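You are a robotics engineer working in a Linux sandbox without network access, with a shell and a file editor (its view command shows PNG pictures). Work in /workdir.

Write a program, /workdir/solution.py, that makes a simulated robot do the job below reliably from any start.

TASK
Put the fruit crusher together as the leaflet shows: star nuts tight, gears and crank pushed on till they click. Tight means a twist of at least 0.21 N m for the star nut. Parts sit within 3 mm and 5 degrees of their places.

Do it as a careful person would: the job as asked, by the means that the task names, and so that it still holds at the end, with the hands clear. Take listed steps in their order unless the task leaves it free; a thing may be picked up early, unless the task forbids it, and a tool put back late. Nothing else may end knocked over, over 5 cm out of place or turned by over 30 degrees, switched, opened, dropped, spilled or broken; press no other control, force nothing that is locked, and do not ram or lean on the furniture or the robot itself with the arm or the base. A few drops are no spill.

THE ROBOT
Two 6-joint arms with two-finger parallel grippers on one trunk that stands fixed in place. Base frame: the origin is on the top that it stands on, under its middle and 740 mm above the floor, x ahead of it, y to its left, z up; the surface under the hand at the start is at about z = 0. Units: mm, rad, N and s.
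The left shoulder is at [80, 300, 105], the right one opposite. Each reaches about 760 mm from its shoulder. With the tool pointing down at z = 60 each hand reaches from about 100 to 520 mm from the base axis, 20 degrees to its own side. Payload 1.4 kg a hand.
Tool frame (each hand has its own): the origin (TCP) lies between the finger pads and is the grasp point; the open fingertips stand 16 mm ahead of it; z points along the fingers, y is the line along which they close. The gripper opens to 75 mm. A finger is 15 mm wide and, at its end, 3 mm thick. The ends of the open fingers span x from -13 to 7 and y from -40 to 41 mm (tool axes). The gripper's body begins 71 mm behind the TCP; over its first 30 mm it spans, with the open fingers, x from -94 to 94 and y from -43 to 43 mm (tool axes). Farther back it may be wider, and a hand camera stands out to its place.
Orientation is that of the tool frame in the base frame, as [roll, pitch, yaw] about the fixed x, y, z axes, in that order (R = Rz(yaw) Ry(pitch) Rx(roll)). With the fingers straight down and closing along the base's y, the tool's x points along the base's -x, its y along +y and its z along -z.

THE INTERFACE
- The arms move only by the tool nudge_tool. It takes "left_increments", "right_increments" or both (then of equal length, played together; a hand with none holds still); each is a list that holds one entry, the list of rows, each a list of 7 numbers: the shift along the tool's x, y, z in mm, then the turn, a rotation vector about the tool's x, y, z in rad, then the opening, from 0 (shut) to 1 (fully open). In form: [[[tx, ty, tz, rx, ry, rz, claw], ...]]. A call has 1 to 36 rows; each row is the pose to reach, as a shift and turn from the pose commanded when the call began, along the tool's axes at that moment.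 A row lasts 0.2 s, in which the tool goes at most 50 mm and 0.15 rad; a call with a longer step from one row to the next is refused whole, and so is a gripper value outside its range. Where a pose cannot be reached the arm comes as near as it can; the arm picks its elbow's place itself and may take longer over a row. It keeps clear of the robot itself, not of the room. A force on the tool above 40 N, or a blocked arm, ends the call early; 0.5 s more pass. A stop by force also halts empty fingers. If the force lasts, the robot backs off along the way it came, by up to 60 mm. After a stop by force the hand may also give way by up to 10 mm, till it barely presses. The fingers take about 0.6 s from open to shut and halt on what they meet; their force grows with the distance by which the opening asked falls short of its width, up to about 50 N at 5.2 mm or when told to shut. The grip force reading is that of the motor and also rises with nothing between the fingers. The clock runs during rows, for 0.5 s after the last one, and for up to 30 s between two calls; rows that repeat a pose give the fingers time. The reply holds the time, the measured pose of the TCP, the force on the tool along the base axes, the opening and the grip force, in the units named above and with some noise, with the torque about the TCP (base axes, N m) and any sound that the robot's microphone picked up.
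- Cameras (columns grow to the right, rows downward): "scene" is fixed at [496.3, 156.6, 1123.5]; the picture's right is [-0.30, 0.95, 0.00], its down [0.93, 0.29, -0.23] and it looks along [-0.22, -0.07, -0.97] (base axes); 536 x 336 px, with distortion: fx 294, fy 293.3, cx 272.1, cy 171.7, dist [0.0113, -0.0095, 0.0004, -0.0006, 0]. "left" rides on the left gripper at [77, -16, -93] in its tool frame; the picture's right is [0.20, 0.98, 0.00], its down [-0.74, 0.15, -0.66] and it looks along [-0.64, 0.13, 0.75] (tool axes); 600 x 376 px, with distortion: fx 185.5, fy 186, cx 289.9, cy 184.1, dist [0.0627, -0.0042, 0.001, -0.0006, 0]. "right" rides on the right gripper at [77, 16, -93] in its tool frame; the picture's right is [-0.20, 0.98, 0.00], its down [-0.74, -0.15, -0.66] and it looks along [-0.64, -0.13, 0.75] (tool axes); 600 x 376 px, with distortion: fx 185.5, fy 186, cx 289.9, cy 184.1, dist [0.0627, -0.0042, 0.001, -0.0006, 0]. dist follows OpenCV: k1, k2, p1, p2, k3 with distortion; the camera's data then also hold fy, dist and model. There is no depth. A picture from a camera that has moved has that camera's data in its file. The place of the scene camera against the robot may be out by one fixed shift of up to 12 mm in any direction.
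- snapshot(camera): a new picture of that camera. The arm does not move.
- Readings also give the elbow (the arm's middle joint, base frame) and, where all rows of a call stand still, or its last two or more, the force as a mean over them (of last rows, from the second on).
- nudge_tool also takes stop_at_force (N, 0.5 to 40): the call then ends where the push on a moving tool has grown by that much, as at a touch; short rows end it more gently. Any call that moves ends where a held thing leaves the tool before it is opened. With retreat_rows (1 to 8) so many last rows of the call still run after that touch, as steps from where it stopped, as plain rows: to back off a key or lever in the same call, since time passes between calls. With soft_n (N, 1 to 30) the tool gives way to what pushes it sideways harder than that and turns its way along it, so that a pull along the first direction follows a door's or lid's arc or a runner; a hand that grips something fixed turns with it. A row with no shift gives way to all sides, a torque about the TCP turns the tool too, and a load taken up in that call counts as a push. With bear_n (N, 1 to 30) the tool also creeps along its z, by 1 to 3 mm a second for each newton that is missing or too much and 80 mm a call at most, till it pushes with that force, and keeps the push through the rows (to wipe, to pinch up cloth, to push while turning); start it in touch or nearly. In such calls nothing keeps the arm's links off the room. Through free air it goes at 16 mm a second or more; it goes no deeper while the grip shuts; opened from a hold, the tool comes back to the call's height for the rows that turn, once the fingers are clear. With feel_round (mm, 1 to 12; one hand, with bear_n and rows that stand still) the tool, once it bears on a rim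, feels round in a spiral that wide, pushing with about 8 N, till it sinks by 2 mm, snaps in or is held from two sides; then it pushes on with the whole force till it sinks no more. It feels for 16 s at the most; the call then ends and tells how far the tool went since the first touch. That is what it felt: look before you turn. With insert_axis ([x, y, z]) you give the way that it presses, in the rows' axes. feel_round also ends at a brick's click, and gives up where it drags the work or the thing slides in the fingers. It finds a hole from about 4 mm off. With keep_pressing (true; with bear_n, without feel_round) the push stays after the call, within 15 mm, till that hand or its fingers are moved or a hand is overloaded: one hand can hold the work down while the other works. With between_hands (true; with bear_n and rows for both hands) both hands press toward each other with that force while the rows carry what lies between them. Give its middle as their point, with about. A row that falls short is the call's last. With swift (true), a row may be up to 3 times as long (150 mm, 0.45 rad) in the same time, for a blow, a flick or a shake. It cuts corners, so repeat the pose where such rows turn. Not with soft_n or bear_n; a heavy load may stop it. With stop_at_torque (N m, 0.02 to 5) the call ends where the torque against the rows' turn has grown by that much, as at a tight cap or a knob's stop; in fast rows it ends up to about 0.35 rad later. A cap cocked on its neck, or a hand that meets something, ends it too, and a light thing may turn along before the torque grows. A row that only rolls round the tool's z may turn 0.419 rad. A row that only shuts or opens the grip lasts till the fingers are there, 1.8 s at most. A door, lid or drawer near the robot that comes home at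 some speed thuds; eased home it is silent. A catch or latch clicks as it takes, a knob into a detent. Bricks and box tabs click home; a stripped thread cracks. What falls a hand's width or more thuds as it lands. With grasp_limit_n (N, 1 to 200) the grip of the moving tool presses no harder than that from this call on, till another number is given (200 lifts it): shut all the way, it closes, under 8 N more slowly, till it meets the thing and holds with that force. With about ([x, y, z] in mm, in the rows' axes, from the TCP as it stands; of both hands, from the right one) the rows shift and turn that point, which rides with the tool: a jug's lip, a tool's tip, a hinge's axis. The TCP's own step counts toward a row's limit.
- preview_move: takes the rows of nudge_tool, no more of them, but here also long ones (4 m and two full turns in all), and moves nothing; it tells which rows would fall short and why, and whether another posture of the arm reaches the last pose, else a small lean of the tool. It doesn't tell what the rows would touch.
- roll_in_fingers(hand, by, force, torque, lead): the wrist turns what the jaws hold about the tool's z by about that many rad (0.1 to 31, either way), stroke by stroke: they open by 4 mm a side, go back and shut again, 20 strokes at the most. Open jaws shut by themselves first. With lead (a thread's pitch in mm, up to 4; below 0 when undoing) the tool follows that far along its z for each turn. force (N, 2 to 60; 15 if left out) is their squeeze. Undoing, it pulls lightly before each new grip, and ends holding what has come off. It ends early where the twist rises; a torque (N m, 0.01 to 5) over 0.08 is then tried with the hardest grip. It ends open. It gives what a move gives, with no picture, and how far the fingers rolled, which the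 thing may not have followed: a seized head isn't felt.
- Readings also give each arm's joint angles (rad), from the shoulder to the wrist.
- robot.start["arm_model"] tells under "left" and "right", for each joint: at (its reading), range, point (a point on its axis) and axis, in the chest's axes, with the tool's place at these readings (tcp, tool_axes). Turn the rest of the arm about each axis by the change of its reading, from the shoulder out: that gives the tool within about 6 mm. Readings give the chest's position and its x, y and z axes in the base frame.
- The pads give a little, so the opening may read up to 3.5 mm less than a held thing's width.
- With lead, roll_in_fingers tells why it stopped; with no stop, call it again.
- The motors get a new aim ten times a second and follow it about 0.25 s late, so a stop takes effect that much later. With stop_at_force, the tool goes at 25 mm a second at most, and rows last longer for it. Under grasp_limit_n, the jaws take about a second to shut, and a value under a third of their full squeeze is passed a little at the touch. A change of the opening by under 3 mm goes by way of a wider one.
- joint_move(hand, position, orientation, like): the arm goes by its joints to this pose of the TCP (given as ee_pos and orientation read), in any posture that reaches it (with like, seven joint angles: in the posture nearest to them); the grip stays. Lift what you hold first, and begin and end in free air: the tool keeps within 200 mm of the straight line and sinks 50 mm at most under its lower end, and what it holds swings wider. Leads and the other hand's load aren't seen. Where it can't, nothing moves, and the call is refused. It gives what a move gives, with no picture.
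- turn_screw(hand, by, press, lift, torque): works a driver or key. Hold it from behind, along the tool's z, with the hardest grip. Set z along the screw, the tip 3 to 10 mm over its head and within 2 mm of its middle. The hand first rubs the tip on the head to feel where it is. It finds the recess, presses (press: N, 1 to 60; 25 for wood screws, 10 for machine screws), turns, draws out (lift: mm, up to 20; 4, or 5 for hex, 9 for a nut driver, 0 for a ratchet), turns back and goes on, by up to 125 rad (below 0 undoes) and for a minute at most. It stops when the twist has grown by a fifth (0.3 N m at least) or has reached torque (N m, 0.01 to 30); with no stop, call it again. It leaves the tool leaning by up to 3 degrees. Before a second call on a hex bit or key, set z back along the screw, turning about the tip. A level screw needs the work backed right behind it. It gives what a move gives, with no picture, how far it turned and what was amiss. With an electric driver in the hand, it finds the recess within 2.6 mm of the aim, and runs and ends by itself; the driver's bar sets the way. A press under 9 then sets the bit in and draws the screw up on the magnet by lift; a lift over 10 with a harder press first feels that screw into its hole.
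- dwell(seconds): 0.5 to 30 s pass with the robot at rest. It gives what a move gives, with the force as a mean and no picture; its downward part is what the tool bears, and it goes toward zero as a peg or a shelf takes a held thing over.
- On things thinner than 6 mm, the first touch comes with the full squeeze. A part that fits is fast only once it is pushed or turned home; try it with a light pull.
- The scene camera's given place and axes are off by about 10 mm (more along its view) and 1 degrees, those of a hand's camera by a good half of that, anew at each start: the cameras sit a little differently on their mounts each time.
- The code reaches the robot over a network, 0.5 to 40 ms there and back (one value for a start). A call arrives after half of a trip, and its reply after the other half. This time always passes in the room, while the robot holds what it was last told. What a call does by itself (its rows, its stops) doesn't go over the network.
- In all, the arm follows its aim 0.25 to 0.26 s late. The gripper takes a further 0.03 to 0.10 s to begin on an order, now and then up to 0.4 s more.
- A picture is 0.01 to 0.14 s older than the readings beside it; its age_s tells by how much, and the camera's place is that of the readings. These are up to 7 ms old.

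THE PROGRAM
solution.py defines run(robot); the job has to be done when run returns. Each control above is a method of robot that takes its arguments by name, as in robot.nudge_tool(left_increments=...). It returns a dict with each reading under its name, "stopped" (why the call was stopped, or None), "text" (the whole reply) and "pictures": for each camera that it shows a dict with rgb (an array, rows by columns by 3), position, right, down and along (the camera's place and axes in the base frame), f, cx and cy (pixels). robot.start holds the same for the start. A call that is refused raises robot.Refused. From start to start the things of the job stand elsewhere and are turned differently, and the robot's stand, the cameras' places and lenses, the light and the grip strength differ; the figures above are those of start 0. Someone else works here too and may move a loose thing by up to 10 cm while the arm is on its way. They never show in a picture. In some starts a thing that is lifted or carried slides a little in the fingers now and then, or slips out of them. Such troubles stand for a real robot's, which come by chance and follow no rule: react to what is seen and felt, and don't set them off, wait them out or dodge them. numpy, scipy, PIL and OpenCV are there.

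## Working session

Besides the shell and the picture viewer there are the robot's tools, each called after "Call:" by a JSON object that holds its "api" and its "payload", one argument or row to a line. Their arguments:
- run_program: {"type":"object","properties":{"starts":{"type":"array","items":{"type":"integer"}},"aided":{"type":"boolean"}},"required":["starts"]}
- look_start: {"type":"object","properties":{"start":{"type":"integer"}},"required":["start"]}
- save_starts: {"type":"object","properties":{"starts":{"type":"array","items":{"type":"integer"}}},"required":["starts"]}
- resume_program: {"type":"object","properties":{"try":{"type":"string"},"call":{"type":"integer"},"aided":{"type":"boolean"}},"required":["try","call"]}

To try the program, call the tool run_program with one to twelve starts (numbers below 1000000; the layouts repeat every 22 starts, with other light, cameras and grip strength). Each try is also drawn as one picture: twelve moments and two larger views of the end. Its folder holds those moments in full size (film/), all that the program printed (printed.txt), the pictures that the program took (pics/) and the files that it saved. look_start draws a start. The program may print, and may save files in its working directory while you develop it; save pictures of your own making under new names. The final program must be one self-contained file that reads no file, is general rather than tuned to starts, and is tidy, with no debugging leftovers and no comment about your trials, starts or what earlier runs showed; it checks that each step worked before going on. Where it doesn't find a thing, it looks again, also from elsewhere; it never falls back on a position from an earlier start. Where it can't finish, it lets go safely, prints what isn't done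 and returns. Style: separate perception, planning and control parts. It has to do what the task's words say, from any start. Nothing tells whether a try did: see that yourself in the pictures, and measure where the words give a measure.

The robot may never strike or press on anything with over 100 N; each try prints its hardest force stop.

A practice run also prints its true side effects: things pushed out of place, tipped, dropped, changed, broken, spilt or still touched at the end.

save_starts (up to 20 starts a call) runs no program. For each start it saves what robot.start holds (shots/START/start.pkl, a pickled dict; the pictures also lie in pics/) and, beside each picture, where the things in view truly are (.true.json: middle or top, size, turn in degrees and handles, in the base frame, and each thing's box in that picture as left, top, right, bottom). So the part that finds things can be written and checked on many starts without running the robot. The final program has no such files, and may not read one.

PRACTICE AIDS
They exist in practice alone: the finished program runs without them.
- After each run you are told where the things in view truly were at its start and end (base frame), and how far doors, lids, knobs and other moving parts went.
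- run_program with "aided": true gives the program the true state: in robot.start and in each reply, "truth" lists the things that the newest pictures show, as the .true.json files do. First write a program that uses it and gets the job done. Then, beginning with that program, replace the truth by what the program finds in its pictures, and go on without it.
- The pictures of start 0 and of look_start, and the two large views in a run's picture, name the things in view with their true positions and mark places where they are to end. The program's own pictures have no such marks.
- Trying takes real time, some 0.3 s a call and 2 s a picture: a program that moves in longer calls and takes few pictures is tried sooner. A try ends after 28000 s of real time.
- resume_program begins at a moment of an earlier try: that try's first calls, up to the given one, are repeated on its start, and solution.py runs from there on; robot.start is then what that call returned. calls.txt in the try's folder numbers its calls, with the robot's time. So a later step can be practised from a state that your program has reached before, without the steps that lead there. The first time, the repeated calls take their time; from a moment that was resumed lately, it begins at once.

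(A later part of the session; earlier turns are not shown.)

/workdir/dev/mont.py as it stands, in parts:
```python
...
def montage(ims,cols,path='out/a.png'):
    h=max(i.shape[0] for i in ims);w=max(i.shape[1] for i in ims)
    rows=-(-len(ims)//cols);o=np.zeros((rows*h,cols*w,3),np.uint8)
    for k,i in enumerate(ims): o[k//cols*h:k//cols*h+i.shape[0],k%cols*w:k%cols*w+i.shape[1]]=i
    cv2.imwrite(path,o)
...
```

```bash
cd /workdir && cat dev/harness.py dev/x1.py dev/mock.py dev/build.py dev/ed.py dev/load.py dev/mont.py dev/worlds.py dev/p1.py
```

```text
# ---------------------------------------------------------------- development harness
import pickle, time, traceback, os
np.set_printoptions(precision=1, suppress=True, linewidth=200)
LOGF = None
def log(*a):
    global LOGF
    if LOGF is None: LOGF = open('log.txt', 'w')
    print(f'{CLOCK[0]:6.1f}', *a, file=LOGF, flush=True)
CLOCK = [0.0]; COUNT = {'calls': 0, 'pics': 0}; TRUTH = [None]
class Spy:
    def __init__(s, robot): s.robot = robot; s.start = robot.start; s.Refused = robot.Refused; s.f = open('replies.pkl', 'wb'); pickle.dump(('start', {}, robot.start), s.f); s.last = robot.start
    def __getattr__(s, name):
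        def call(**kw):
            r = getattr(s.robot, name)(**kw); COUNT['calls'] += 1
            if name == 'snapshot': COUNT['pics'] += 1; TRUTH[0] = r.get('truth')
            else: s.last = r
            CLOCK[0] = r.get('clock', CLOCK[0])
            keep = dict(r)
            if 'pictures' in r: keep['pictures'] = {k: dict(p, rgb=cv2.imencode('.png', p['rgb'], [cv2.IMWRITE_PNG_COMPRESSION, 1])[1]) for k, p in r['pictures'].items()}
            pickle.dump((name, kw, keep), s.f); s.f.flush()
            odd = [l for l in r['text'].split('\n') if not l.startswith(('clock', 'left', 'right', 'chest', 'taken'))]
            if odd or r['stopped']: log(f"   #{COUNT['calls']} {name}:", r['stopped'], *odd)
            return r
        return call
def tw(a, b): return to_twist(inverse(a) @ b) * [1, 1, 1, 1 / DEG, 1 / DEG, 1 / DEG]
def overlay(picture, shape, placed, covers, name, text):
    c = Contour(picture, shape, placed, covers, 1200)
    mid = c.pixels.mean(0) if len(c.pixels) else picture.size / 2
    half = int(np.clip(1.25 * np.abs(c.pixels - mid).max() if len(c.pixels) else 200, 30, 200)); sc = 160 / half
    M = np.array([[sc, 0, 160 - sc * mid[0]], [0, sc, 160 - sc * mid[1]]])
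    im = cv2.warpAffine(((picture.image / 255).clip(0, 1) ** .65 * 255).astype(np.uint8)[:, :, ::-1].copy(), M, (320, 320), flags=cv2.INTER_CUBIC)
    for p in c.pixels @ M[:, :2].T + M[:, 2]: cv2.circle(im, (int(p[0] + .5), int(p[1] + .5)), 0, (255, 255, 0), -1)
    cv2.putText(im, text, (3, 14), 0, .45, (0, 255, 255), 1); os.makedirs('ov', exist_ok=True); cv2.imwrite(f'ov/{name}.jpg', im)
_sight = Eyes.sight
def sight(self, picture, thing, *a, **k):
    exp = inverse(picture.pose) @ thing.pose; s = _sight(self, picture, thing, *a, **k)
    if s.length > 0:
        n = thing.kind.name.split()[-1]; m = shift(*thing.shape.middle); d = picture.pose @ s.placed @ m; e = picture.pose @ exp @ m
        log(f"   p{COUNT['pics']} {n} e{s.edges:.2f} t{s.tint:.2f} sh{s.share:.2f} len{s.length:.0f} d", d[:3, 3] - e[:3, 3], rotation_vector(d @ inverse(e)) / DEG)
        overlay(picture, thing.shape, s.placed, self.covers(picture, thing), f"{COUNT['pics']:03d}_{n}", f"p{COUNT['pics']} {n} {s.edges:.2f} {s.tint:.2f}")
    return s
Eyes.sight = sight
KN = {'pulp dish': DISH, 'bearing': BEARING, 'long-shafted roller': WHITE_ROLLER, 'short-shafted roller': BLACK_ROLLER, 'hopper': HOPPER, 'star nut': NUT, 'white gear': WHITE_GEAR, 'black gear': BLACK_GEAR, 'crank': CRANK}
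def pose_from_truth(t):
    n = t['name']; k = KN[n]; c = t['centre']; yaw = t['yaw'] * DEG; tilt = t['tilt']; R = rot_z(yaw)
    if 'roller' in n: R = R @ rot_x(-PI / 2)
    elif n in ('pulp dish', 'hopper'): R = R @ rot_z(-PI / 2)
    elif n == 'crank': R = R @ (rot_y(14 * DEG) if tilt < 45 else rot_x(PI / 2))
    elif n == 'bearing' and tilt > 45: R = R @ (rot_y(PI / 2) if t['foot_top_z'][1] - t['foot_top_z'][0] < 21 else rot_x(PI / 2))
    elif n == 'star nut': R = R @ rot_x(tilt * DEG) @ rot_z(.19)
    elif 'gear' in n: R = rot_y(tilt * DEG * (1 if c[0] > 330 else -1)) @ R
    return moved(R, np.array(c) - apply(R, k.shape.middle))
def truth_near(thing):
    c = [t for t in TRUTH[0] or [] if KN.get(t['name']) is thing.kind]
    if not c: return None
    t = min(c, key=lambda t: norm(t['centre'] - thing.middle)); f = [x['centre'] for x in TRUTH[0] if x['name'] == 'crusher frame']
    return (np.array(t['centre']) - (f[0] if f else 0) + ([0, 0, 58] if f else 0), t['yaw'], t['tilt'])
def aided_start(H, truth):
    W = H.world; tr = {t['name']: t for t in truth}; F = tr['crusher frame']['centre']
    W.board.put(None, shift(*tr['crusher board']['centre'][:2], 12), spread((2, 2, .01), (.01, .01, .2))); W.frame.put(None, shift(F[0], F[1], 12), spread((.3, .3, .05), (.03, .03, .1)))
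    parts = []
    for t in truth:
        if t['name'] in KN:
            p = W.add(KN[t['name']]); T = pose_from_truth(t); flat = t['tilt'] in (0, 90, 180)
            p.put(None, T, p.about_middle(T, spread((1.5, 1.5, .3 if flat else 1.5), (.3, .3, 3) if flat else 4))); parts.append(p)
    for hand in W.hands:
        H.park(W.other(hand)); pic = H.eyes.picture(hand); log('fingers', H.eyes.find_own_fingers(hand, pic).score)
        for toward in ((-.3, hand.side, 1.2), (-1, .2 * hand.side, 1.5), (.2, .5 * hand.side, 1.5)):
            q = view_for(Space(W, hand), apply(W.frame.pose, (0, 0, 70)), (200, 260), toward=toward, through=W.frame)
            H.go(hand, q); H.look(hand)
    return parts
def guarded(main):
    def run(robot):
        t0 = time.process_time()
        try: main(Spy(robot))
        except Exception: print(traceback.format_exc()[-900:]); log(traceback.format_exc())
        print(f"clock {CLOCK[0]:.0f} cpu {time.process_time() - t0:.0f}", COUNT)
    return run
def main(robot):
    H = Handler(robot); W = H.world; parts = aided_start(H, robot.start['truth'])
    for i, seat in enumerate(leaflet()[:5]):
        cands = [p for p in parts if p.kind is seat.kind]; hops = []
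        for p in cands:
            try:
                sp = [Space(W, h, [p], False) for h in W.hands]
                hop = checked_chain(p.kind, Station(sp, p.kind, p.pose @ p.kind.symmetries, taking=True), [], H.planner.seat_station(sp, seat), 1)
                if hop: hops.append((hop.cost, id(p), hop, p))
            except Setback: pass
        if not hops: log('skip', i); continue
        _, _, hop, part = min(hops); parts.remove(part); hand = hop.hand; arm = H.arms[hand]
        log('==', i, seat.name, hand.name, part.middle, 'grip', hop.grip.tool[:3, 2], hop.grip.tool[:3, 3])
        F0 = W.frame.pose
        goal = inverse(F0) @ H.take(hop, part); log('gap', hand.gap, 'inhand', tw(inverse(hop.grip.tool), part.local), truth_near(part))
        at = lambda h: W.frame.pose @ moved(goal, seat.outward * h) @ inverse(part.local)
        off = lambda: (inverse(W.frame.pose) @ part.pose)[:3, 3] - goal[:3, 3]
        H.go(hand, hand.motors_for(at(seat.travel + 20))); H.look(hand, part); log('hover', off(), truth_near(part))
        tip = part.local[:3, 3]
        arm.line(at(seat.travel + 4), 6); H.look(hand, part); log('near', off(), truth_near(part))
        for k in range(3):
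            m = arm.settle(at(seat.travel + 3), .6, 1, tip); log('settle', off(), (arm.aim - hand.motors) * 1e3)
            if m < .6: break
        H.look(hand, part); log('looked', off(), truth_near(part), (arm.aim - hand.motors) * 1e3)
        if seat.kind is BEARING:
            arm.line(at(seat.travel - 8), 2); log('pushed', off(), robot.last[hand.name + '_wrist_force'])
            if off()[2] > seat.travel - 3:
                H.look(hand, part); log('blocked', off())
                r = arm.play([arm.aim] * 3, bear_n=6, feel_round=3, insert_axis=(hand.tool.pose[:3, :3].T @ -Z).tolist()); log('felt', off(), r[hand.name + '_wrist_force'])
                arm.play([arm.aim] * 2); log('null', off(), robot.last[hand.name + '_wrist_force']); H.look(hand, part); log('looked', off(), truth_near(part))
            if off()[2] < seat.travel - 3:
                arm.line(at(-4), 5); log('down', off(), robot.last[hand.name + '_wrist_force'])
        else:
            arm.line(at(20), 12); H.look(hand, part); arm.line(at(0), 5); log('down', off(), robot.last[hand.name + '_wrist_force'])
        H.look(hand, part); log('end', off(), truth_near(part))
        H.let_go(hand, hop.drop_play, spread(2, 3))
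        if seat.kind is DISH: part.put(None, W.frame.pose @ seat.local, spread((3, 3, .3), (.3, .3, 2)))
        H.look(hand, part); log('after', tw(W.frame.pose @ seat.local, part.pose), truth_near(part))
    for h in W.hands: H.park(h)
run = guarded(main)
# crash test: perfect arms, perception bypassed.  python dev/mock.py 13
import sys,pickle,json,os,numpy as np
G={'__name__':'sol'};sys.modules['sol']=type(sys)('sol');G=sys.modules['sol'].__dict__
exec(compile(open('/workdir/solution.py').read(),'/workdir/solution.py','exec'),G);globals().update({k:v for k,v in G.items() if not k.startswith('__')})
WORLD=[None];_init=World.__init__
def init(s): _init(s);WORLD[0]=s
World.__init__=init
G['fit_shape']=lambda picture,shape,expected,*a,**k: Sighting(expected,np.diag([10,10,10,1e4,1e4,1e4.__float__()]),np.zeros(6),.8,.8,.8,200.)
G['overlay']=lambda *a:None
class Mock:
    class Refused(Exception): pass
    def __init__(s,n):
        s.start=pickle.load(open(f'/workdir/shots/{n}/start.pkl','rb'));s.start['truth']=json.load(open(f'/workdir/shots/{n}/pics/000_scene.true.json'))['things']
        s.C={h:pose(Rotation.from_euler('xyz',s.start[h+'_orientation']).as_matrix(),s.start[h+'_ee_pos']) for h in SIDES};s.t=0;s.q={h:backward(SIDES[h],s.C[h]) for h in SIDES};s.gap={h:75. for h in SIDES};s.op={h:1. for h in SIDES}
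    def read(s):
        r={k:v for k,v in s.start.items() if k!='pictures'};r.update(stopped=None,text='clock',clock=s.t)
        for h in SIDES:
            r[h+'_ee_pos']=forward(SIDES[h],s.q[h])[:3,3].tolist();r[h+'_joint angles']=np.insert(s.q[h],2,0).tolist();r[h+'_finger_gap']=s.gap[h]
        return r
    def joint_move(s,hand,position,orientation): s.C[hand]=pose(Rotation.from_euler('xyz',orientation).as_matrix(),position);s.t+=1;return s.read()
    def dwell(s,seconds): s.t+=seconds;return s.read()
    def snapshot(s,camera): return {'pictures':{camera:s.start['pictures'][camera]},'text':'taken','stopped':None}
    def nudge_tool(s,**kw):
        for h in SIDES:
            if h+'_increments' not in kw: continue
            rows=kw[h+'_increments'][0];assert len(rows)<=36;P=np.eye(4)
            for r in rows:
                D=from_twist(np.array(r[:6]));d,a=difference(P,D);assert d<=50 and a<=.15 and 0<=r[6]<=1,'step';P=D
                q=backward(SIDES[h],s.C[h]@D);assert ((q>JOINT_LOW)&(q<JOINT_HIGH)).all(),('reach',q)
                s.q[h]=np.clip(s.q[h],q-OWN_DROOP-FRICTION_LAG,q-OWN_DROOP+FRICTION_LAG)
            s.C[h]=s.C[h]@P;s.t+=.2*len(rows)+.5
            if r[6]>0: s.gap[h]=75*r[6]
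            elif s.op[h]>0:
                hand=[x for x in WORLD[0].hands if x.name==h][0];T=hand.tool.pose
                c=[(difference(T,t.pose@S@g.tool),g.width) for t in WORLD[0].things if t.known and t.kind.grips and norm(t.middle-T[:3,3])<130 for S in t.kind.symmetries for g in t.kind.grips]
                s.gap[h]=max(min(c,key=lambda x:x[0][0]+50*x[0][1])[1]-1.5,0) if c else 0
            s.op[h]=r[6]
        return s.read()
os.makedirs('/tmp/mock',exist_ok=True);os.chdir('/tmp/mock')
for n in sys.argv[1:]: G['run'](Mock(int(n)))
# python dev/build.py [experiment.py]  -> solution.py
import glob,sys
s='\n\n'.join(open(f).read().strip('\n')+'\n' for f in sorted(glob.glob('/workdir/src/[a-y]_*.py')))
if len(sys.argv)>1: s+=open('/workdir/dev/harness.py').read()+open(sys.argv[1]).read()
open('/workdir/solution.py','w').write(s)
def sub(f,a,b):
    f='/workdir/'+f;s=open(f).read();assert s.count(a)==1,(f,s.count(a),a);open(f,'w').write(s.replace(a,b))
def cut(f,a,b,new):
    f='/workdir/'+f;s=open(f).read();assert s.count(a)==1,(f,s.count(a),a);i=s.index(a);j=s.index(b,i) if b else len(s);open(f,'w').write(s[:i]+new+s[j:])
import glob,sys,pickle,time,json,os
_src=''.join(open(f).read() for f in sorted(glob.glob('/workdir/src/[a-y]_*.py')))
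open('/tmp/sol_all.py','w').write(_src)
exec(compile(_src,'/tmp/sol_all.py','exec'))
sys.path.insert(0,'/workdir/dev')
from mont import montage,gam
np.set_printoptions(precision=2,suppress=True,linewidth=200)
import pickle, cv2, numpy as np, sys
def gam(im,g=.7): return ((im/255.)**g*255).astype(np.uint8)
def montage(ims,cols,path='out/a.png'):
    h=max(i.shape[0] for i in ims);w=max(i.shape[1] for i in ims)
    rows=-(-len(ims)//cols);o=np.zeros((rows*h,cols*w,3),np.uint8)
    for k,i in enumerate(ims): o[k//cols*h:k//cols*h+i.shape[0],k%cols*w:k%cols*w+i.shape[1]]=i
    cv2.imwrite(path,o)
if __name__=='__main__':
    L=pickle.load(open(sys.argv[1],'rb'));idx=eval(sys.argv[2]);sc=float(sys.argv[3]);cols=int(sys.argv[4])
    box=eval(sys.argv[5]) if len(sys.argv)>5 else (0,0,600,376)
    ims=[]
    for i in idx:
        r=L[i];p=list(r['pictures'].values())[0]
        im=gam(p['rgb'][box[1]:box[3],box[0]:box[2],::-1]);im=cv2.resize(im,None,fx=sc,fy=sc,interpolation=cv2.INTER_CUBIC)
        cv2.putText(im,f"{i} {r.get('tag','')}",(5,im.shape[0]-8),0,.6,(0,255,255),1);ims.append(im)
    montage(ims,cols)
# worlds from truth files, for planner tests
from load import *
KN={'pulp dish':DISH,'bearing':BEARING,'long-shafted roller':WHITE_ROLLER,'short-shafted roller':BLACK_ROLLER,'hopper':HOPPER,'star nut':NUT,'white gear':WHITE_GEAR,'black gear':BLACK_GEAR,'crank':CRANK}
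def pose_from_truth(t,rng=np.random.default_rng(0)):
    n=t['name'];k=KN[n];c=t['centre'];yaw=t['yaw']*DEG;tilt=t['tilt']
    R=rot_z(yaw)
    if 'roller' in n: R=R@rot_x(-PI/2)
    elif n in('pulp dish','hopper'): R=R@rot_z(-PI/2)
    elif n=='crank': R=R@(rot_y(14*DEG) if tilt<45 else rot_x(PI/2))
    elif n=='bearing' and tilt>45: R=R@(rot_y(PI/2) if t['foot_top_z'][1]-t['foot_top_z'][0]<21 else rot_x(PI/2))
    elif n=='star nut': R=R@rot_x(tilt*DEG)
    elif 'gear' in n: R=rot_y(tilt*DEG*(1 if c[0]>330 else -1))@R
    return moved(R,np.array(c)-apply(R,k.shape.middle))
def world_of(truth,start=None):
    W=World();tr={t['name']:t for t in truth};Fy=tr['crusher frame']['centre'][1]
    W.board.put(None,shift(330,Fy+10,12),spread(1,.1));W.frame.put(None,shift(290,Fy,12),spread(1,.1));parts=[]
    for t in truth:
        if t['name'] in KN:
            p=W.add(KN[t['name']]);p.put(None,pose_from_truth(t),spread(1,1));parts.append(p)
    for h in W.hands: h.read(np.array([-.5,-.3,1.6,1.3,1.57,0]),np.zeros(6));h.foot.parent.local=shift(z=105)
    return W,parts
def truth_of(s): return json.load(open(f'/workdir/shots/{s}/pics/000_scene.true.json'))['things']
from worlds import *
import collections
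for s in map(int,sys.argv[1:]):
    W,parts=world_of(truth_of(s));P=Planner(W);out=[]
    for seat in leaflet():
        c=[p for p in parts if p.kind is seat.kind]
        if c: part=c[0];parts.remove(part)
        else:
            part=W.add(seat.kind);part.put(None,W.frame.pose@seat.local,spread(1,1));continue
        t0=time.process_time();o=seat.name.split()[-1][:4]+':'
        for k in range(5):
            try: hop=P.next_hop(part,seat)
            except Setback as e: o+='FAIL';break
            ta,tb=hop.source@hop.grip.tool,hop.target@hop.grip.tool
            o+=f"{hop.hand.name[0]}{hop.cost:.1f}({angle_between(ta[:3,2],-Z)/DEG:.0f},{angle_between(tb[:3,2],-Z)/DEG:.0f})"
            if hop.final: break
            rest=min(((angle_between(r[2,:3],(hop.target@S)[2,:3]),i,j) for i,r in enumerate(part.kind.rests) for j,S in enumerate(part.kind.symmetries)))
            T=hop.target@part.kind.symmetries[rest[2]];R=turn(turn_onto(T[:3,:3]@part.kind.rests[rest[1]][2,:3],Z))@pose(T[:3,:3])
            part.put(None,part.kind.standing(R,*apply(T,part.shape.middle)[:2],12),spread(1,1))
        part.put(None,W.frame.pose@seat.local,spread(1,1));out.append(o+f"[{time.process_time()-t0:.1f}]")
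    print(s,' '.join(out),flush=True)
```

```bash
cd /workdir && cat runs/009_start12/log.txt | cut -c1-230; ls runs/009_start12
```

```text
   3.7 fingers 0.7411173862253869
   8.2    p2 frame e0.71 t0.82 sh0.66 len2306 d [-1.7  0.3 -1. ] [-0.5  3.3  0.2]
  11.2    p3 frame e0.76 t0.77 sh0.87 len2386 d [-0.2  3.  -1.2] [ 0.2  0.3 -0.1]
  15.0    p4 frame e0.75 t0.90 sh0.87 len3209 d [ 0.9 -0.2  0.7] [-0.1 -0.1  0.2]
  20.0 fingers 0.8020364006351821
  23.7    p6 frame e0.77 t0.76 sh0.63 len1884 d [-8.3  4.2 -3.9] [ 0.2 -3.4  2.7]
  26.8    p7 frame e0.80 t0.71 sh0.66 len1989 d [ 0.6 -1.8  0.6] [-0.2  0.2 -0.1]
  30.4    p8 frame e0.75 t0.80 sh0.84 len2864 d [ 0.6 -0.2  0.8] [ 0.2 -0.4 -0.2]
  30.4 == 0 pulp dish right [ 250. -140.   30.] grip [-0.1  0.3 -1. ] [ 64.  -20.5  39.4]
  38.4    p9 frame e0.74 t0.79 sh0.20 len405 d [-1.   0.5  0.9] [ 0.4  0.3 -0.1]
  38.4    p9 dish e0.66 t0.71 sh0.86 len1283 d [ 0.2 -1.  -0.7] [ 0.2 -0.  -0.2]
  39.9    p10 frame e0.84 t0.86 sh0.10 len244 d [-0.2 -0.   0.2] [ 0.1  0.  -0.1]
  39.9    p10 dish e0.69 t0.60 sh0.84 len1412 d [-0.  -0.  -0.1] [ 0.1 -0.3 -0.2]
  44.0    p11 frame e0.82 t0.87 sh0.16 len333 d [ 0.1 -0.3  0.2] [-0.   0.1 -0.1]
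  44.0    p11 dish e0.64 t0.41 sh0.79 len1574 d [-0.3  1.1 -0.8] [ 0.1 -0.5  0.5]
  44.0 gap 2.1 inhand [ 0.   1.   0.3  0.2 -0.5  0.5] (array([ -43., -149.,   48.]), 90.0, 0)
  48.4    p12 frame e0.66 t0.72 sh0.46 len1754 d [ 0.2 -1.9 -0.4] [-0.1 -0.2 -0. ]
  48.4    p12 dish e0.56 t0.38 sh0.79 len1580 d [ 0.1 -0.4  0.3] [-0.4 -0.3  0.4]
  48.4 hover [ -0.7   2.1 117.9] (array([ -5.,   1., 155.]), 90.0, 11)
  49.8    p13 frame e0.62 t0.73 sh0.44 len1817 d [ 0.5 -0.4  0.4] [-0.  -0.2 -0.1]
  49.8    p13 dish e0.54 t0.37 sh0.78 len1580 d [ 0.1 -0.2  0.2] [-0.2 -0.1  0.3]
  49.8 near [ -1.4   0.5 101. ] (array([ -6.,   0., 138.]), 89.0, 11)
  50.8 settle [ -1.    0.2 100.4] [ -2.2 -14.9   3.6  -8.5   3.   -0.5]
  51.7 settle [  0.3   0.3 100.2] [ -2.3 -15.4   6.4  -8.9   5.    8.8]
  51.7    p14 frame e0.63 t0.72 sh0.44 len1796 d [ 0.1  0.1 -0.3] [-0.  -0.   0.1]
  51.7    p14 dish e0.54 t0.35 sh0.78 len1577 d [ 0.2 -0.2  0.2] [-0.2 -0.2  0. ]
  51.7 looked [  0.2   0.3 100.4] (array([ -4.,  -1., 138.]), 90.0, 11) [ -2.3 -15.4   6.4  -8.9   5.    8.8]
  54.1    p15 frame e0.62 t0.74 sh0.58 len2856 d [ 0.2 -0.2 -0. ] [ 0.1 -0.1 -0.2]
  54.1    p15 dish e0.50 t0.76 sh0.34 len570 d [ 0.2 -0.  -0.2] [-0.   0.2 -0.2]
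  55.9 down [ 0.2 -0.2  1. ] [0.2, -0.4, 1.0]
  55.9    p16 frame e0.61 t0.71 sh0.54 len2924 d [-0.8  0.6  0. ] [ 0.  0. -0.]
  55.9    p16 dish e0.71 t0.71 sh0.12 len180 d [ 0.1 -0.  -0.3] [-0.  0. -0.]
  55.9 end [ 0.9 -0.6  0.9] (array([-4., -1., 38.]), 89.0, 11)
  58.7    p17 frame e0.68 t0.82 sh0.65 len2960 d [ 0.5  0.2 -0.3] [ 0.1 -0.1  0. ]
  58.7    p17 dish e0.66 t0.77 sh0.31 len395 d [ 1.2 -1.7  0.1] [-0.   0.  -0.7]
  58.7 after [ 1.2 -1.7  0.  -0.   0.  -0.7] (array([ 1., -1., 26.]), 89.0, 0)
  58.7 == 1 bearing right [ 484. -308.   29.] grip [ 0.   0.4 -0.9] [ 0.  -6.8 21.7]
  64.7    p18 bearing e0.72 t0.76 sh0.88 len377 d [ 0.8 -2.7 -1.1] [-0.4  0.1 -0.1]
  66.1    p19 bearing e0.76 t0.74 sh0.88 len425 d [ 0.   0.1 -0.2] [-0.2  0.1  0.1]
  73.8    p20 bearing e0.67 t0.56 sh0.61 len327 d [ 1.9  0.2 -0.3] [ 0.1 -0.3  0.1]
  73.8 gap 16.4 inhand [   0.2    1.6    0.6    0.1    0.8 -179.9] (array([ 193., -318.,   46.]), 105.0, 0)
  79.8    p21 frame e0.81 t0.71 sh0.52 len1869 d [ 0.4 -0.7 -0.8] [-0.   0.2  0.1]
  79.8    p21 bearing e0.62 t0.46 sh0.60 len323 d [ 0.3 -0.1 -0.2] [ 0.  -0.3  0. ]
  79.8 hover [ 2.2 -0.4 61.1] (array([ 22.,  56., 148.]), 90.0, 1)
  81.5    p22 frame e0.85 t0.62 sh0.50 len1797 d [ 0.3 -0.2 -0.1] [-0.  -0.1  0.1]
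  81.5    p22 bearing e0.64 t0.45 sh0.60 len322 d [ 0.1 -0.1 -0.1] [ 0.  -0.1  0. ]
  81.5 near [-1.1  1.  41.1] (array([ 19.,  57., 128.]), 90.0, 1)
  82.5 settle [-0.6  0.5 38.5] [  3.9 -15.6  15.  -13.5   9.3   5.9]
  83.4 settle [-0.7 -0.2 36. ] [  4.1 -15.2   4.5  -7.2  11.7  -4. ]
  84.3 settle [-0.3 -0.7 38.7] [  3.3 -16.   -8.2   0.2   8.9  -3. ]
  84.3    p23 frame e0.82 t0.63 sh0.49 len1801 d [-0.1  0.1 -0.1] [ 0.  -0.1 -0.1]
  84.3    p23 bearing e0.63 t0.51 sh0.61 len327 d [-0. -0. -0.] [-0. -0. -0.]
  84.3 looked [-0.2 -0.8 38.7] (array([ 20.,  56., 125.]), 90.0, 1) [  3.3 -16.   -8.2   0.2   8.9  -3. ]
  86.4 pushed [-0.1 -0.4 35. ] [2.2, 2.7, 2.3]
  86.4    p24 frame e0.84 t0.67 sh0.46 len1726 d [-0.  -0.2 -0.3] [-0.   0.1 -0.1]
  86.4    p24 bearing e0.66 t0.38 sh0.56 len301 d [-0.2 -0.   0. ] [-0.   0.1 -0. ]
  86.4 blocked [-0.2 -0.2 35.2]
  99.2    #64 nudge_tool: stopped in row 3 (right hand): it sank and bears again, or is held from two sides; the commanded pose is now the measured one the right tool went since the first touch: [2.5, -0.2, -22.3] stopped in row 3
  99.2 felt [ 3.4 -0.2 13.3] [-0.2, -0.7, 0.3]
 100.1 null [ 3.4 -0.2 13.3] [0.5, 0.4, 0.2]
 100.1    p25 frame e0.80 t0.68 sh0.47 len1890 d [ 0.4 -0.4  0.1] [-0.   0.  -0.1]
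 100.1    p25 bearing e0.68 t0.27 sh0.38 len207 d [-0.  -0.1 -0.3] [ 0.1  0.2 -0. ]
 100.1 looked [ 3.   0.2 13.1] (array([ 22.,  56., 100.]), 90.0, 4)
 101.7 down [ 0.8  0.8 -0.2] [-2.7, -5.6, -2.2]
 101.7    p26 frame e0.82 t0.69 sh0.50 len2028 d [-1.3  0.7 -0.2] [0.  0.2 0.1]
 101.7    p26 bearing e0.73 t0.42 sh0.18 len93 d [ 0.  -0.  -0.3] [-0.   0.1 -0. ]
 101.7 end [2.  0.2 0. ] (array([22., 56., 87.]), 90.0, 1)
 104.7    p27 frame e0.83 t0.70 sh0.45 len2129 d [ 0.4 -0.4 -0.2] [-0.1 -0.1  0. ]
 104.7    p27 bearing e0.88 t0.80 sh0.43 len146 d [-0.3 -0.3 -0.3] [-1.7  0.7 -0.7]
 104.7 after [-0.6 -1.4 -0.3 -0.1  1.3 -0.6] (array([22., 56., 87.]), 90.0, 0)
 104.7 == 2 bearing right [ 485. -236.   29.] grip [ 0.  -0.4 -0.9] [ 0.   6.8 21.7]
 112.4    p28 frame e0.70 t0.69 sh0.52 len1365 d [-0.7  0.9  0.1] [-0.1 -0.1  0.1]
 112.4    p28 bearing e0.74 t0.87 sh0.88 len380 d [ 0.4 -0.8 -0.9] [-0.1 -0.2 -1.2]
 113.8    p29 frame e0.69 t0.83 sh0.46 len1041 d [-1.1  0.4  0.3] [-0.   0.   0.2]
 113.8    p29 bearing e0.69 t0.90 sh0.88 len419 d [ 0.2  0.2 -0.1] [-0.2 -0.2 -0.2]
 117.8    p30 frame e0.69 t0.71 sh0.59 len1531 d [-0.4  0.7  0.7] [-0. -0.  0.]
 117.8    p30 bearing e0.57 t0.41 sh0.59 len319 d [ 0.2  0.6 -0.1] [-0.7  0.2 -0.5]
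 117.8 gap 16.4 inhand [ -0.1  -0.2   0.   -0.2  -0.9 179.6] (array([ 194., -246.,   45.]), -5.0, 0)
 123.6    p31 frame e0.79 t0.62 sh0.50 len2177 d [ 0.3 -0.1 -0.3] [-0.1 -0.1  0.1]
 123.6    p31 bearing e0.56 t0.30 sh0.60 len326 d [-0.3  0.1  0. ] [0.3 0.1 0.3]
 123.6 hover [-2.  -0.2 57.8] (array([-24.,  56., 144.]), -90.0, 1)
 125.3    p32 frame e0.75 t0.63 sh0.52 len2483 d [ 0.7 -0.4  0. ] [ 0.  -0.2 -0.1]
 125.3    p32 bearing e0.59 t0.39 sh0.61 len329 d [ 0.3 -0.1 -0.3] [-0.   0.2 -0.1]
 125.3 near [-0.2 -0.1 37.3] (array([-23.,  56., 123.]), -90.0, 1)
 126.4 settle [-0.9  0.3 37.1] [  1.3 -23.    4.6  -8.1   5.5  -3.7]
 127.3 settle [-0.7  0.7 40. ] [ -2.4 -18.2   3.2  -5.2   4.   -1.8]
 128.3 settle [-1.1 -1.1 38.8] [-2.7 11.4 -2.   5.  -1.2  5.6]
 128.3    p33 frame e0.77 t0.61 sh0.52 len2488 d [-0.   0.2  0. ] [-0.  -0.1  0.1]
 128.3    p33 bearing e0.56 t0.46 sh0.60 len327 d [-0.  -0.  -0.1] [ 0.   0.1 -0. ]
 128.3 looked [-1.1 -1.2 38.7] (array([-23.,  55., 125.]), -90.0, 1) [-2.7 11.4 -2.   5.  -1.2  5.6]
 130.3 pushed [ 0.2 -0.8 25.4] [2.0, 6.4, 0.8]
 132.2 down [ 0.9 -0.9  0.8] [1.3, 5.6, 3.4]
 132.2    p34 frame e0.66 t0.63 sh0.58 len3104 d [ 0.4 -0.6  0.2] [-0.1 -0.1  0. ]
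 132.2    p34 bearing e0.77 t0.45 sh0.17 len90 d [ 0.1 -0.  -0.1] [-0.1 -0.1 -0.1]
 132.2 end [ 0.6 -0.4  0.6] (array([-22.,  56.,  87.]), -90.0, 1)
 135.5    p35 frame e0.69 t0.67 sh0.62 len2796 d [ 0.4  0.2 -0.6] [ 0.  -0.1 -0. ]
 135.5    p35 bearing e0.89 t0.71 sh0.54 len224 d [-0.2  0.4 -0.5] [-1.6  1.   0.8]
 135.5 after [  -0.4   -0.2    0.2   -1.4    1.4 -179.8] (array([-22.,  56.,  87.]), -90.0, 0)
 135.5 skip 3
 135.5 skip 4
calls.txt
film
film.png
log.txt
ov
pics
printed.txt
replies.pkl
solution.py
```

```bash
cd /workdir && cat runs/009_start5/log.txt | cut -c1-200 | head -30;  cat runs/009_start8/log.txt | cut -c1-200 | head -30; grep -v "frame" runs/009_start13/log.txt | cut -c1-200
```

```text
   3.7 fingers 0.7849325358904549
   7.7    p2 frame e0.74 t0.79 sh0.55 len1906 d [-3.4  1.4 -3.6] [0.2 3.4 0.7]
  10.5    p3 frame e0.78 t0.71 sh0.87 len2397 d [0.6 2.8 1.1] [-0.2  0.1  0. ]
  14.2    p4 frame e0.73 t0.87 sh0.86 len3171 d [ 1.  -0.4  0.6] [-0.1 -0.1  0.1]
  19.2 fingers 0.5514488347240684
  23.2    p6 frame e0.72 t0.61 sh0.49 len1733 d [-15.  -13.5  -4.2] [-2.3  6.6  1.7]
  26.3    p7 frame e0.73 t0.55 sh0.68 len2044 d [ 2.1 -4.1 -1. ] [-0.   0.2 -0.2]
  30.0    p8 frame e0.66 t0.69 sh0.80 len2862 d [2.3 3.7 3. ] [ 0.5 -0.2 -0.4]
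  30.0 == 0 pulp dish right [ 250. -140.   30.] grip [-0.1 -0.5 -0.9] [63.9  3.6 38.8]
  38.7    p9 frame e0.65 t0.70 sh0.40 len724 d [-0.8 -0.2 -2.4] [-0.5 -0.   0.3]
  38.7    p9 dish e0.65 t0.62 sh0.83 len1123 d [ 1.4  1.  -0.6] [ 0.7 -0.4 -0.2]
  40.3    p10 frame e0.70 t0.72 sh0.26 len450 d [-0.  -0.2  0.3] [-0.1 -0.3 -0. ]
  40.3    p10 dish e0.61 t0.60 sh0.81 len1240 d [-0.1 -0.4  0.2] [-0.  -0.1 -0.1]
  44.4    p11 frame e0.66 t0.69 sh0.43 len658 d [ 0.5  1.2 -0.7] [-0.1  0.1 -0.1]
  44.4    p11 dish e0.65 t0.21 sh0.87 len1541 d [ 0.9  0.1 -0.2] [ 0.  -0.  -0.9]
  44.4 Traceback (most recent call last):
  File "solution.py", line 1809, in run
    try: main(Spy(robot))
         ~~~~^^^^^^^^^^^^
  File "solution.py", line 1827, in main
    goal = inverse(F0) @ H.take(hop, part); log('gap', hand.gap, 'inhand', tw(inverse(hop.grip.tool), part.local), truth_near(part))
                         ~~~~~~^^^^^^^^^^^
  File "solution.py", line 1723, in take
    raise Setback(f"the {part.kind.name} is not in the hand")
<run_path>.Setback: the pulp dish is not in the hand

   3.7 fingers 0.765851991971165
   9.6    p2 frame e0.76 t0.88 sh0.83 len2645 d [  1.4 -21.4   0.1] [-3.2 -2.6 -3.4]
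  13.2    p3 frame e0.82 t0.73 sh0.66 len2006 d [-0.9  2.9 -0.9] [ 0.5  0.6 -0.2]
  17.2    p4 frame e0.72 t0.83 sh0.75 len2870 d [ 0.7 -0.8 -0.4] [-0.2  0.1  0.2]
  24.9 fingers 0.6960016828612932
  28.8    p6 frame e0.78 t0.62 sh0.50 len1666 d [  0.8 -11.4  -7.7] [-1.9  4.3  2.1]
  31.9    p7 frame e0.77 t0.66 sh0.67 len2005 d [ 0.8 -2.7  0.2] [0.2 0.6 0.1]
  36.1    p8 frame e0.67 t0.74 sh0.86 len3119 d [0.2 3.2 3.6] [ 0.5 -0.5 -0.4]
  36.1 == 0 pulp dish right [ 250. -140.   30.] grip [-0.1 -0.5 -0.9] [63.9  3.6 38.8]
  43.4    p9 frame e0.64 t0.65 sh0.47 len796 d [-1.3 -0.3 -1.2] [0.  0.2 0.1]
  43.4    p9 dish e0.61 t0.56 sh0.83 len1225 d [-1.7 -1.4  0.3] [ 0.7 -0.9  0.5]
  44.9    p10 frame e0.69 t0.75 sh0.45 len659 d [1.2 2.3 0.1] [ 0.1 -0.1 -0. ]
  44.9    p10 dish e0.64 t0.56 sh0.81 len1308 d [-0.7 -0.   0.1] [-0.2  0.3 -0.4]
  50.0    p11 frame e0.72 t0.76 sh0.42 len834 d [0.5 1.  0.2] [-0.2  0.5 -0. ]
  50.0    p11 dish e0.63 t0.21 sh0.86 len1582 d [ 0.8  2.6 -1. ] [ 0.1  0.4 -0.9]
  50.0 Traceback (most recent call last):
  File "solution.py", line 1809, in run
    try: main(Spy(robot))
         ~~~~^^^^^^^^^^^^
  File "solution.py", line 1827, in main
    goal = inverse(F0) @ H.take(hop, part); log('gap', hand.gap, 'inhand', tw(inverse(hop.grip.tool), part.local), truth_near(part))
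                         ~~~~~~^^^^^^^^^^^
  File "solution.py", line 1723, in take
    raise Setback(f"the {part.kind.name} is not in the hand")
<run_path>.Setback: the pulp dish is not in the hand

   3.7 fingers 0.7533737630140748
  22.3 fingers 0.7197630591472177
  34.1 == 0 pulp dish right [250. -40.  30.] grip [-0.1 -0.5 -0.9] [63.9  3.6 38.8]
  41.1    p9 dish e0.65 t0.88 sh0.67 len919 d [-2.5 -4.2  0.7] [ 0.4 -0.4 -0.6]
  42.6    p10 dish e0.61 t0.86 sh0.64 len923 d [-0.4 -0.1 -0.1] [0.1 0.2 0.2]
  46.6    p11 dish e0.64 t0.27 sh0.86 len1525 d [ 1.1  4.1 -1. ] [-0. -0. -1.]
  46.6 gap 2.3 inhand [ -0.7  -3.6  -1.5  -0.    0.4 179.1] (array([ -42., -151.,   50.]), 90.0, 0)
  52.0    p12 dish e0.63 t0.23 sh0.86 len1518 d [ 0.1  0.6 -0.5] [ 0.2  0.2 -0. ]
  52.0 hover [  2.2   1.9 117.3] (array([  6.,   1., 155.]), 91.0, 11)
  53.5    p13 dish e0.64 t0.32 sh0.86 len1537 d [ 0.1  0.1 -0.2] [-0.   0.4 -0.2]
  53.5 near [ 1.1  0.9 99.9] (array([  5.,   0., 137.]), 91.0, 12)
  54.6 settle [  0.7   0.2 100.5] [  2.2 -29.7  18.8 -17.7  -4.9  -8.6]
  55.5 settle [-0.3 -2.1 99.4] [  3.7 -22.6   5.4 -13.8   6.   -9.4]
  56.4 settle [-0.6 -2.  99.3] [  3.9  11.6 -26.1   3.3   7.9  -9.4]
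  56.4    p14 dish e0.66 t0.34 sh0.86 len1537 d [ 0.1  0.1 -0.2] [-0.   0.1 -0.2]
  56.4 looked [-0.2 -2.  99.2] (array([  4.,  -3., 136.]), 91.0, 11) [  3.9  11.6 -26.1   3.3   7.9  -9.4]
  58.6    p15 dish e0.71 t0.87 sh0.18 len260 d [ 0.   0.  -0.2] [-0.2 -0.   0. ]
  60.5 down [-0.  -0.7  0.6] [1.3, 0.2, 1.4]
  60.5    p16 dish e0.81 t0.90 sh0.06 len71 d [-0.  -0.  -0.1] [-0.  0.  0.]
  60.5 end [-0.3 -0.2  0.3] (array([ 4., -1., 38.]), 91.0, 11)
  63.5    p17 dish e0.61 t0.89 sh0.07 len87 d [-1.  -1.1 -0.1] [-0.  -0.   0.4]
  63.5 after [-1.  -1.1 -0.  -0.  -0.   0.3] (array([-1., -1., 26.]), 91.0, 0)
  63.5 == 1 bearing left [429. -53.  29.] grip [ 0.  -0.5 -0.9] [ 0.   4.3 21. ]
  79.6    p18 bearing e0.66 t0.83 sh1.00 len480 d [-0.5 -1.9  0.4] [ 0.2 -0.3  0.3]
  81.1    p19 bearing e0.62 t0.80 sh0.89 len512 d [ 0.1 -0.6 -0. ] [ 0.4 -0.2 -0.4]
  86.8    p20 bearing e0.64 t0.57 sh0.63 len403 d [0.2 0.7 0.2] [ 1.5 -0.6 -0.2]
  86.8 gap 16.5 inhand [  0.1   0.6   0.9  -0.3  -2.  180. ] (array([ 136., -163.,   43.]), 167.0, 0)
  93.3    p21 bearing e0.61 t0.21 sh0.63 len404 d [0.2 0.2 0.2] [0.1 0.2 0.5]
  93.3 hover [-3.  -2.6 57.9] (array([ 18.,  53., 144.]), -91.0, 2)
  95.0    p22 bearing e0.63 t0.36 sh0.64 len405 d [0.5 0.2 0.1] [0.2 0.1 0.6]
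  95.0 near [ 0.1 -1.9 38.5] (array([ 21.,  54., 125.]), -90.0, 2)
  96.0 settle [ 0.9  0.  39.1] [ -5.9 -19.   10.9  -9.3   5.4  -7.1]
  97.0 settle [-0.3 -0.1 40. ] [ -8.4 -13.8  12.  -11.3  -6.9  -9.3]
  97.9 settle [-0.7  0.9 37. ] [ -6.1   8.8   4.7  -9.6  -5.8 -11.4]
  97.9    p23 bearing e0.61 t0.37 sh0.64 len406 d [0.2 0.2 0.1] [0.1 0.1 0.4]
  97.9 looked [-0.6  1.  37.1] (array([ 21.,  57., 123.]), -90.0, 2) [ -6.1   8.8   4.7  -9.6  -5.8 -11.4]
  99.7 pushed [ 0.2 -0.2 26.2] [2.2, 0.0, 2.8]
 101.8 down [1.5 0.5 1.3] [-0.6, -1.1, 6.3]
 101.8    p24 bearing e0.79 t0.21 sh0.14 len81 d [-0.1  0.   0. ] [-0.  -0.   0.2]
 101.8 end [0.8 0.3 1. ] (array([22., 56., 88.]), -91.0, 2)
 105.2    p25 bearing e0.93 t0.61 sh0.53 len239 d [ 1.  -0.2 -0.8] [0.7 0.5 0.7]
 105.2 after [   0.3   -1.4    0.3    1.2    0.3 -179.3] (array([22., 56., 87.]), -90.0, 0)
 105.2 == 2 bearing left [367. -87.  29.] grip [ 0.  -0.5 -0.9] [ 0.   4.3 21. ]
 113.0    p26 bearing e0.73 t0.79 sh0.88 len428 d [-0.1 -0.7 -0.5] [-0.2 -0.2  1.1]
 114.5    p27 bearing e0.68 t0.73 sh0.89 len505 d [ 0.3 -0.2  0.4] [ 0.1 -0.2  1.9]
 119.2    p28 bearing e0.66 t0.58 sh0.64 len403 d [0.1 0.3 0.5] [ 1.3 -0.3  1.2]
 119.2 gap 16.5 inhand [  -0.1    0.4    0.3   -0.5    1.7 -179. ] (array([  76., -197.,   48.]), 153.0, 0)
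 125.0    p29 bearing e0.62 t0.39 sh0.65 len411 d [0.3 0.3 0.2] [0.6 0.5 0.8]
 125.0 hover [-2.6 -2.  58.5] (array([-24.,  54., 144.]), -91.0, 2)
 126.6    p30 bearing e0.58 t0.36 sh0.65 len411 d [ 0.3 -0.1  0.1] [-0.1  0.2 -0.2]
 126.6 near [-0.2 -0.4 41.4] (array([-22.,  56., 127.]), -91.0, 2)
 127.6 settle [ 0.2  0.4 38.3] [-8.2 11.2  0.1 -6.2  2.6 -1.6]
 127.6    p31 bearing e0.59 t0.32 sh0.64 len405 d [0.3 0.  0. ] [0.1 0.1 0. ]
 127.6 looked [ 0.3  0.6 38.3] (array([-21.,  57., 124.]), -91.0, 2) [-8.2 11.2  0.1 -6.2  2.6 -1.6]
 129.7 pushed [-0.8  0.4 25.6] [-0.4, -1.9, 1.7]
 131.6 down [0.  0.9 1.4] [-0.4, -1.4, 7.0]
 131.6    p32 bearing e0.74 t0.03 sh0.08 len50 d [ 0.  -0.1 -0.2] [-0.  0.  0.]
 131.6 end [-0.6  0.2  1.1] (array([-22.,  56.,  87.]), -91.0, 1)
 135.2    p33 bearing e0.72 t0.62 sh0.45 len171 d [-0.7 -0.  -1.8] [ 2.2 -0.6 -0.3]
 135.2 after [  0.8   1.1  -0.6  -3.3   0.4 179.6] (array([-22.,  56.,  87.]), -91.0, 0)
 135.2 skip 3
 135.2 == 4 bearing right [ 325. -284.   29.] grip [ 0.  -0.7 -0.7] [ 0.   3.5 21.4]
 143.3    p34 bearing e0.75 t0.83 sh0.87 len416 d [-1.8 -1.6  0.4] [-0.3 -0.2 -1.4]
 144.7    p35 bearing e0.62 t0.55 sh0.94 len489 d [-2.2 -0.1  0.9] [-0.3  0.1 -0.9]
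 150.6    p36 bearing e0.73 t0.77 sh0.67 len324 d [3.6 0.8 0.3] [ 0.3  0.1 -1.2]
 150.6 gap 16.5 inhand [-0.2 -1.6  0.1  0.1 -0.3 -1. ] (array([  36., -394.,   49.]), 111.0, 0)
 157.8    p37 bearing e0.66 t0.67 sh0.67 len328 d [ 0.7 -0.1  0. ] [ 0.1 -0.2 -0.1]
 157.8 hover [-2.6  1.9 52.4] (array([-25., -54., 138.]), 92.0, 1)
 159.2    p38 bearing e0.74 t0.70 sh0.65 len353 d [ 0.1 -0.1 -0.2] [-0.   0.  -0.3]
 159.2 near [-1.6  0.  35.9] (array([-24., -55., 122.]), 92.0, 1)
 160.3 settle [-1.6 -0.3 39.1] [ -1.9 -10.8 -14.2  -3.5  17.5   4.8]
 161.2 settle [-0.8 -0.2 40.8] [ -4.5  10.6 -12.   -6.7  14.3  -3.8]
 162.1 settle [-0.1 -2.3 36.1] [-1.9 13.7 -5.  -3.2  2.3 -0.8]
 162.1    p39 bearing e0.69 t0.72 sh0.64 len350 d [-0. -0. -0.] [ 0.2  0.  -0.2]
 162.1 looked [-0.1 -2.3 36.2] (array([-23., -58., 122.]), 92.0, 1) [-1.9 13.7 -5.  -3.2  2.3 -0.8]
 164.0 pushed [ 1.9 -1.3 30.2] [0.1, 2.0, 2.9]
 166.1 down [ 0.4 -0.8  0.6] [0.0, 1.3, 4.1]
 166.1    p40 bearing e0.98 t0.56 sh0.08 len21 d [-0.  0. -0.] [-0. -0. -0.]
 166.1 end [ 0.4 -0.7  0.3] (array([-22., -56.,  87.]), 92.0, 0)
 169.0    p41 bearing e0.91 t0.17 sh0.21 len79 d [0.1 0.4 0.7] [-1.1  0.2  0.4]
 169.0 after [-0.6 -0.4  1.   0.2  0.9  0.2] (array([-22., -56.,  87.]), 92.0, 0)
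```

```bash
cd /workdir && cat > dev/ov.py <<'EOF'
# python dev/ov.py cols run:pattern ...   montage of overlays
import sys,glob,cv2
from mont import montage
fs=[]
for a in sys.argv[2:]:
    r,p=a.split(':')
    for q in p.split(','): fs+=sorted(glob.glob(f'/workdir/runs/{r}/ov/{q}*.jpg'))
print(len(fs));montage([cv2.imread(f) for f in fs[:24]],int(sys.argv[1]))
EOF
python dev/ov.py 4 009_start5:011_dish,010_dish 009_start8:011_dish 009_start13:011_dish,021_bear,023_bear,025_bear 009_start12:023_bear
```

```text
8
```

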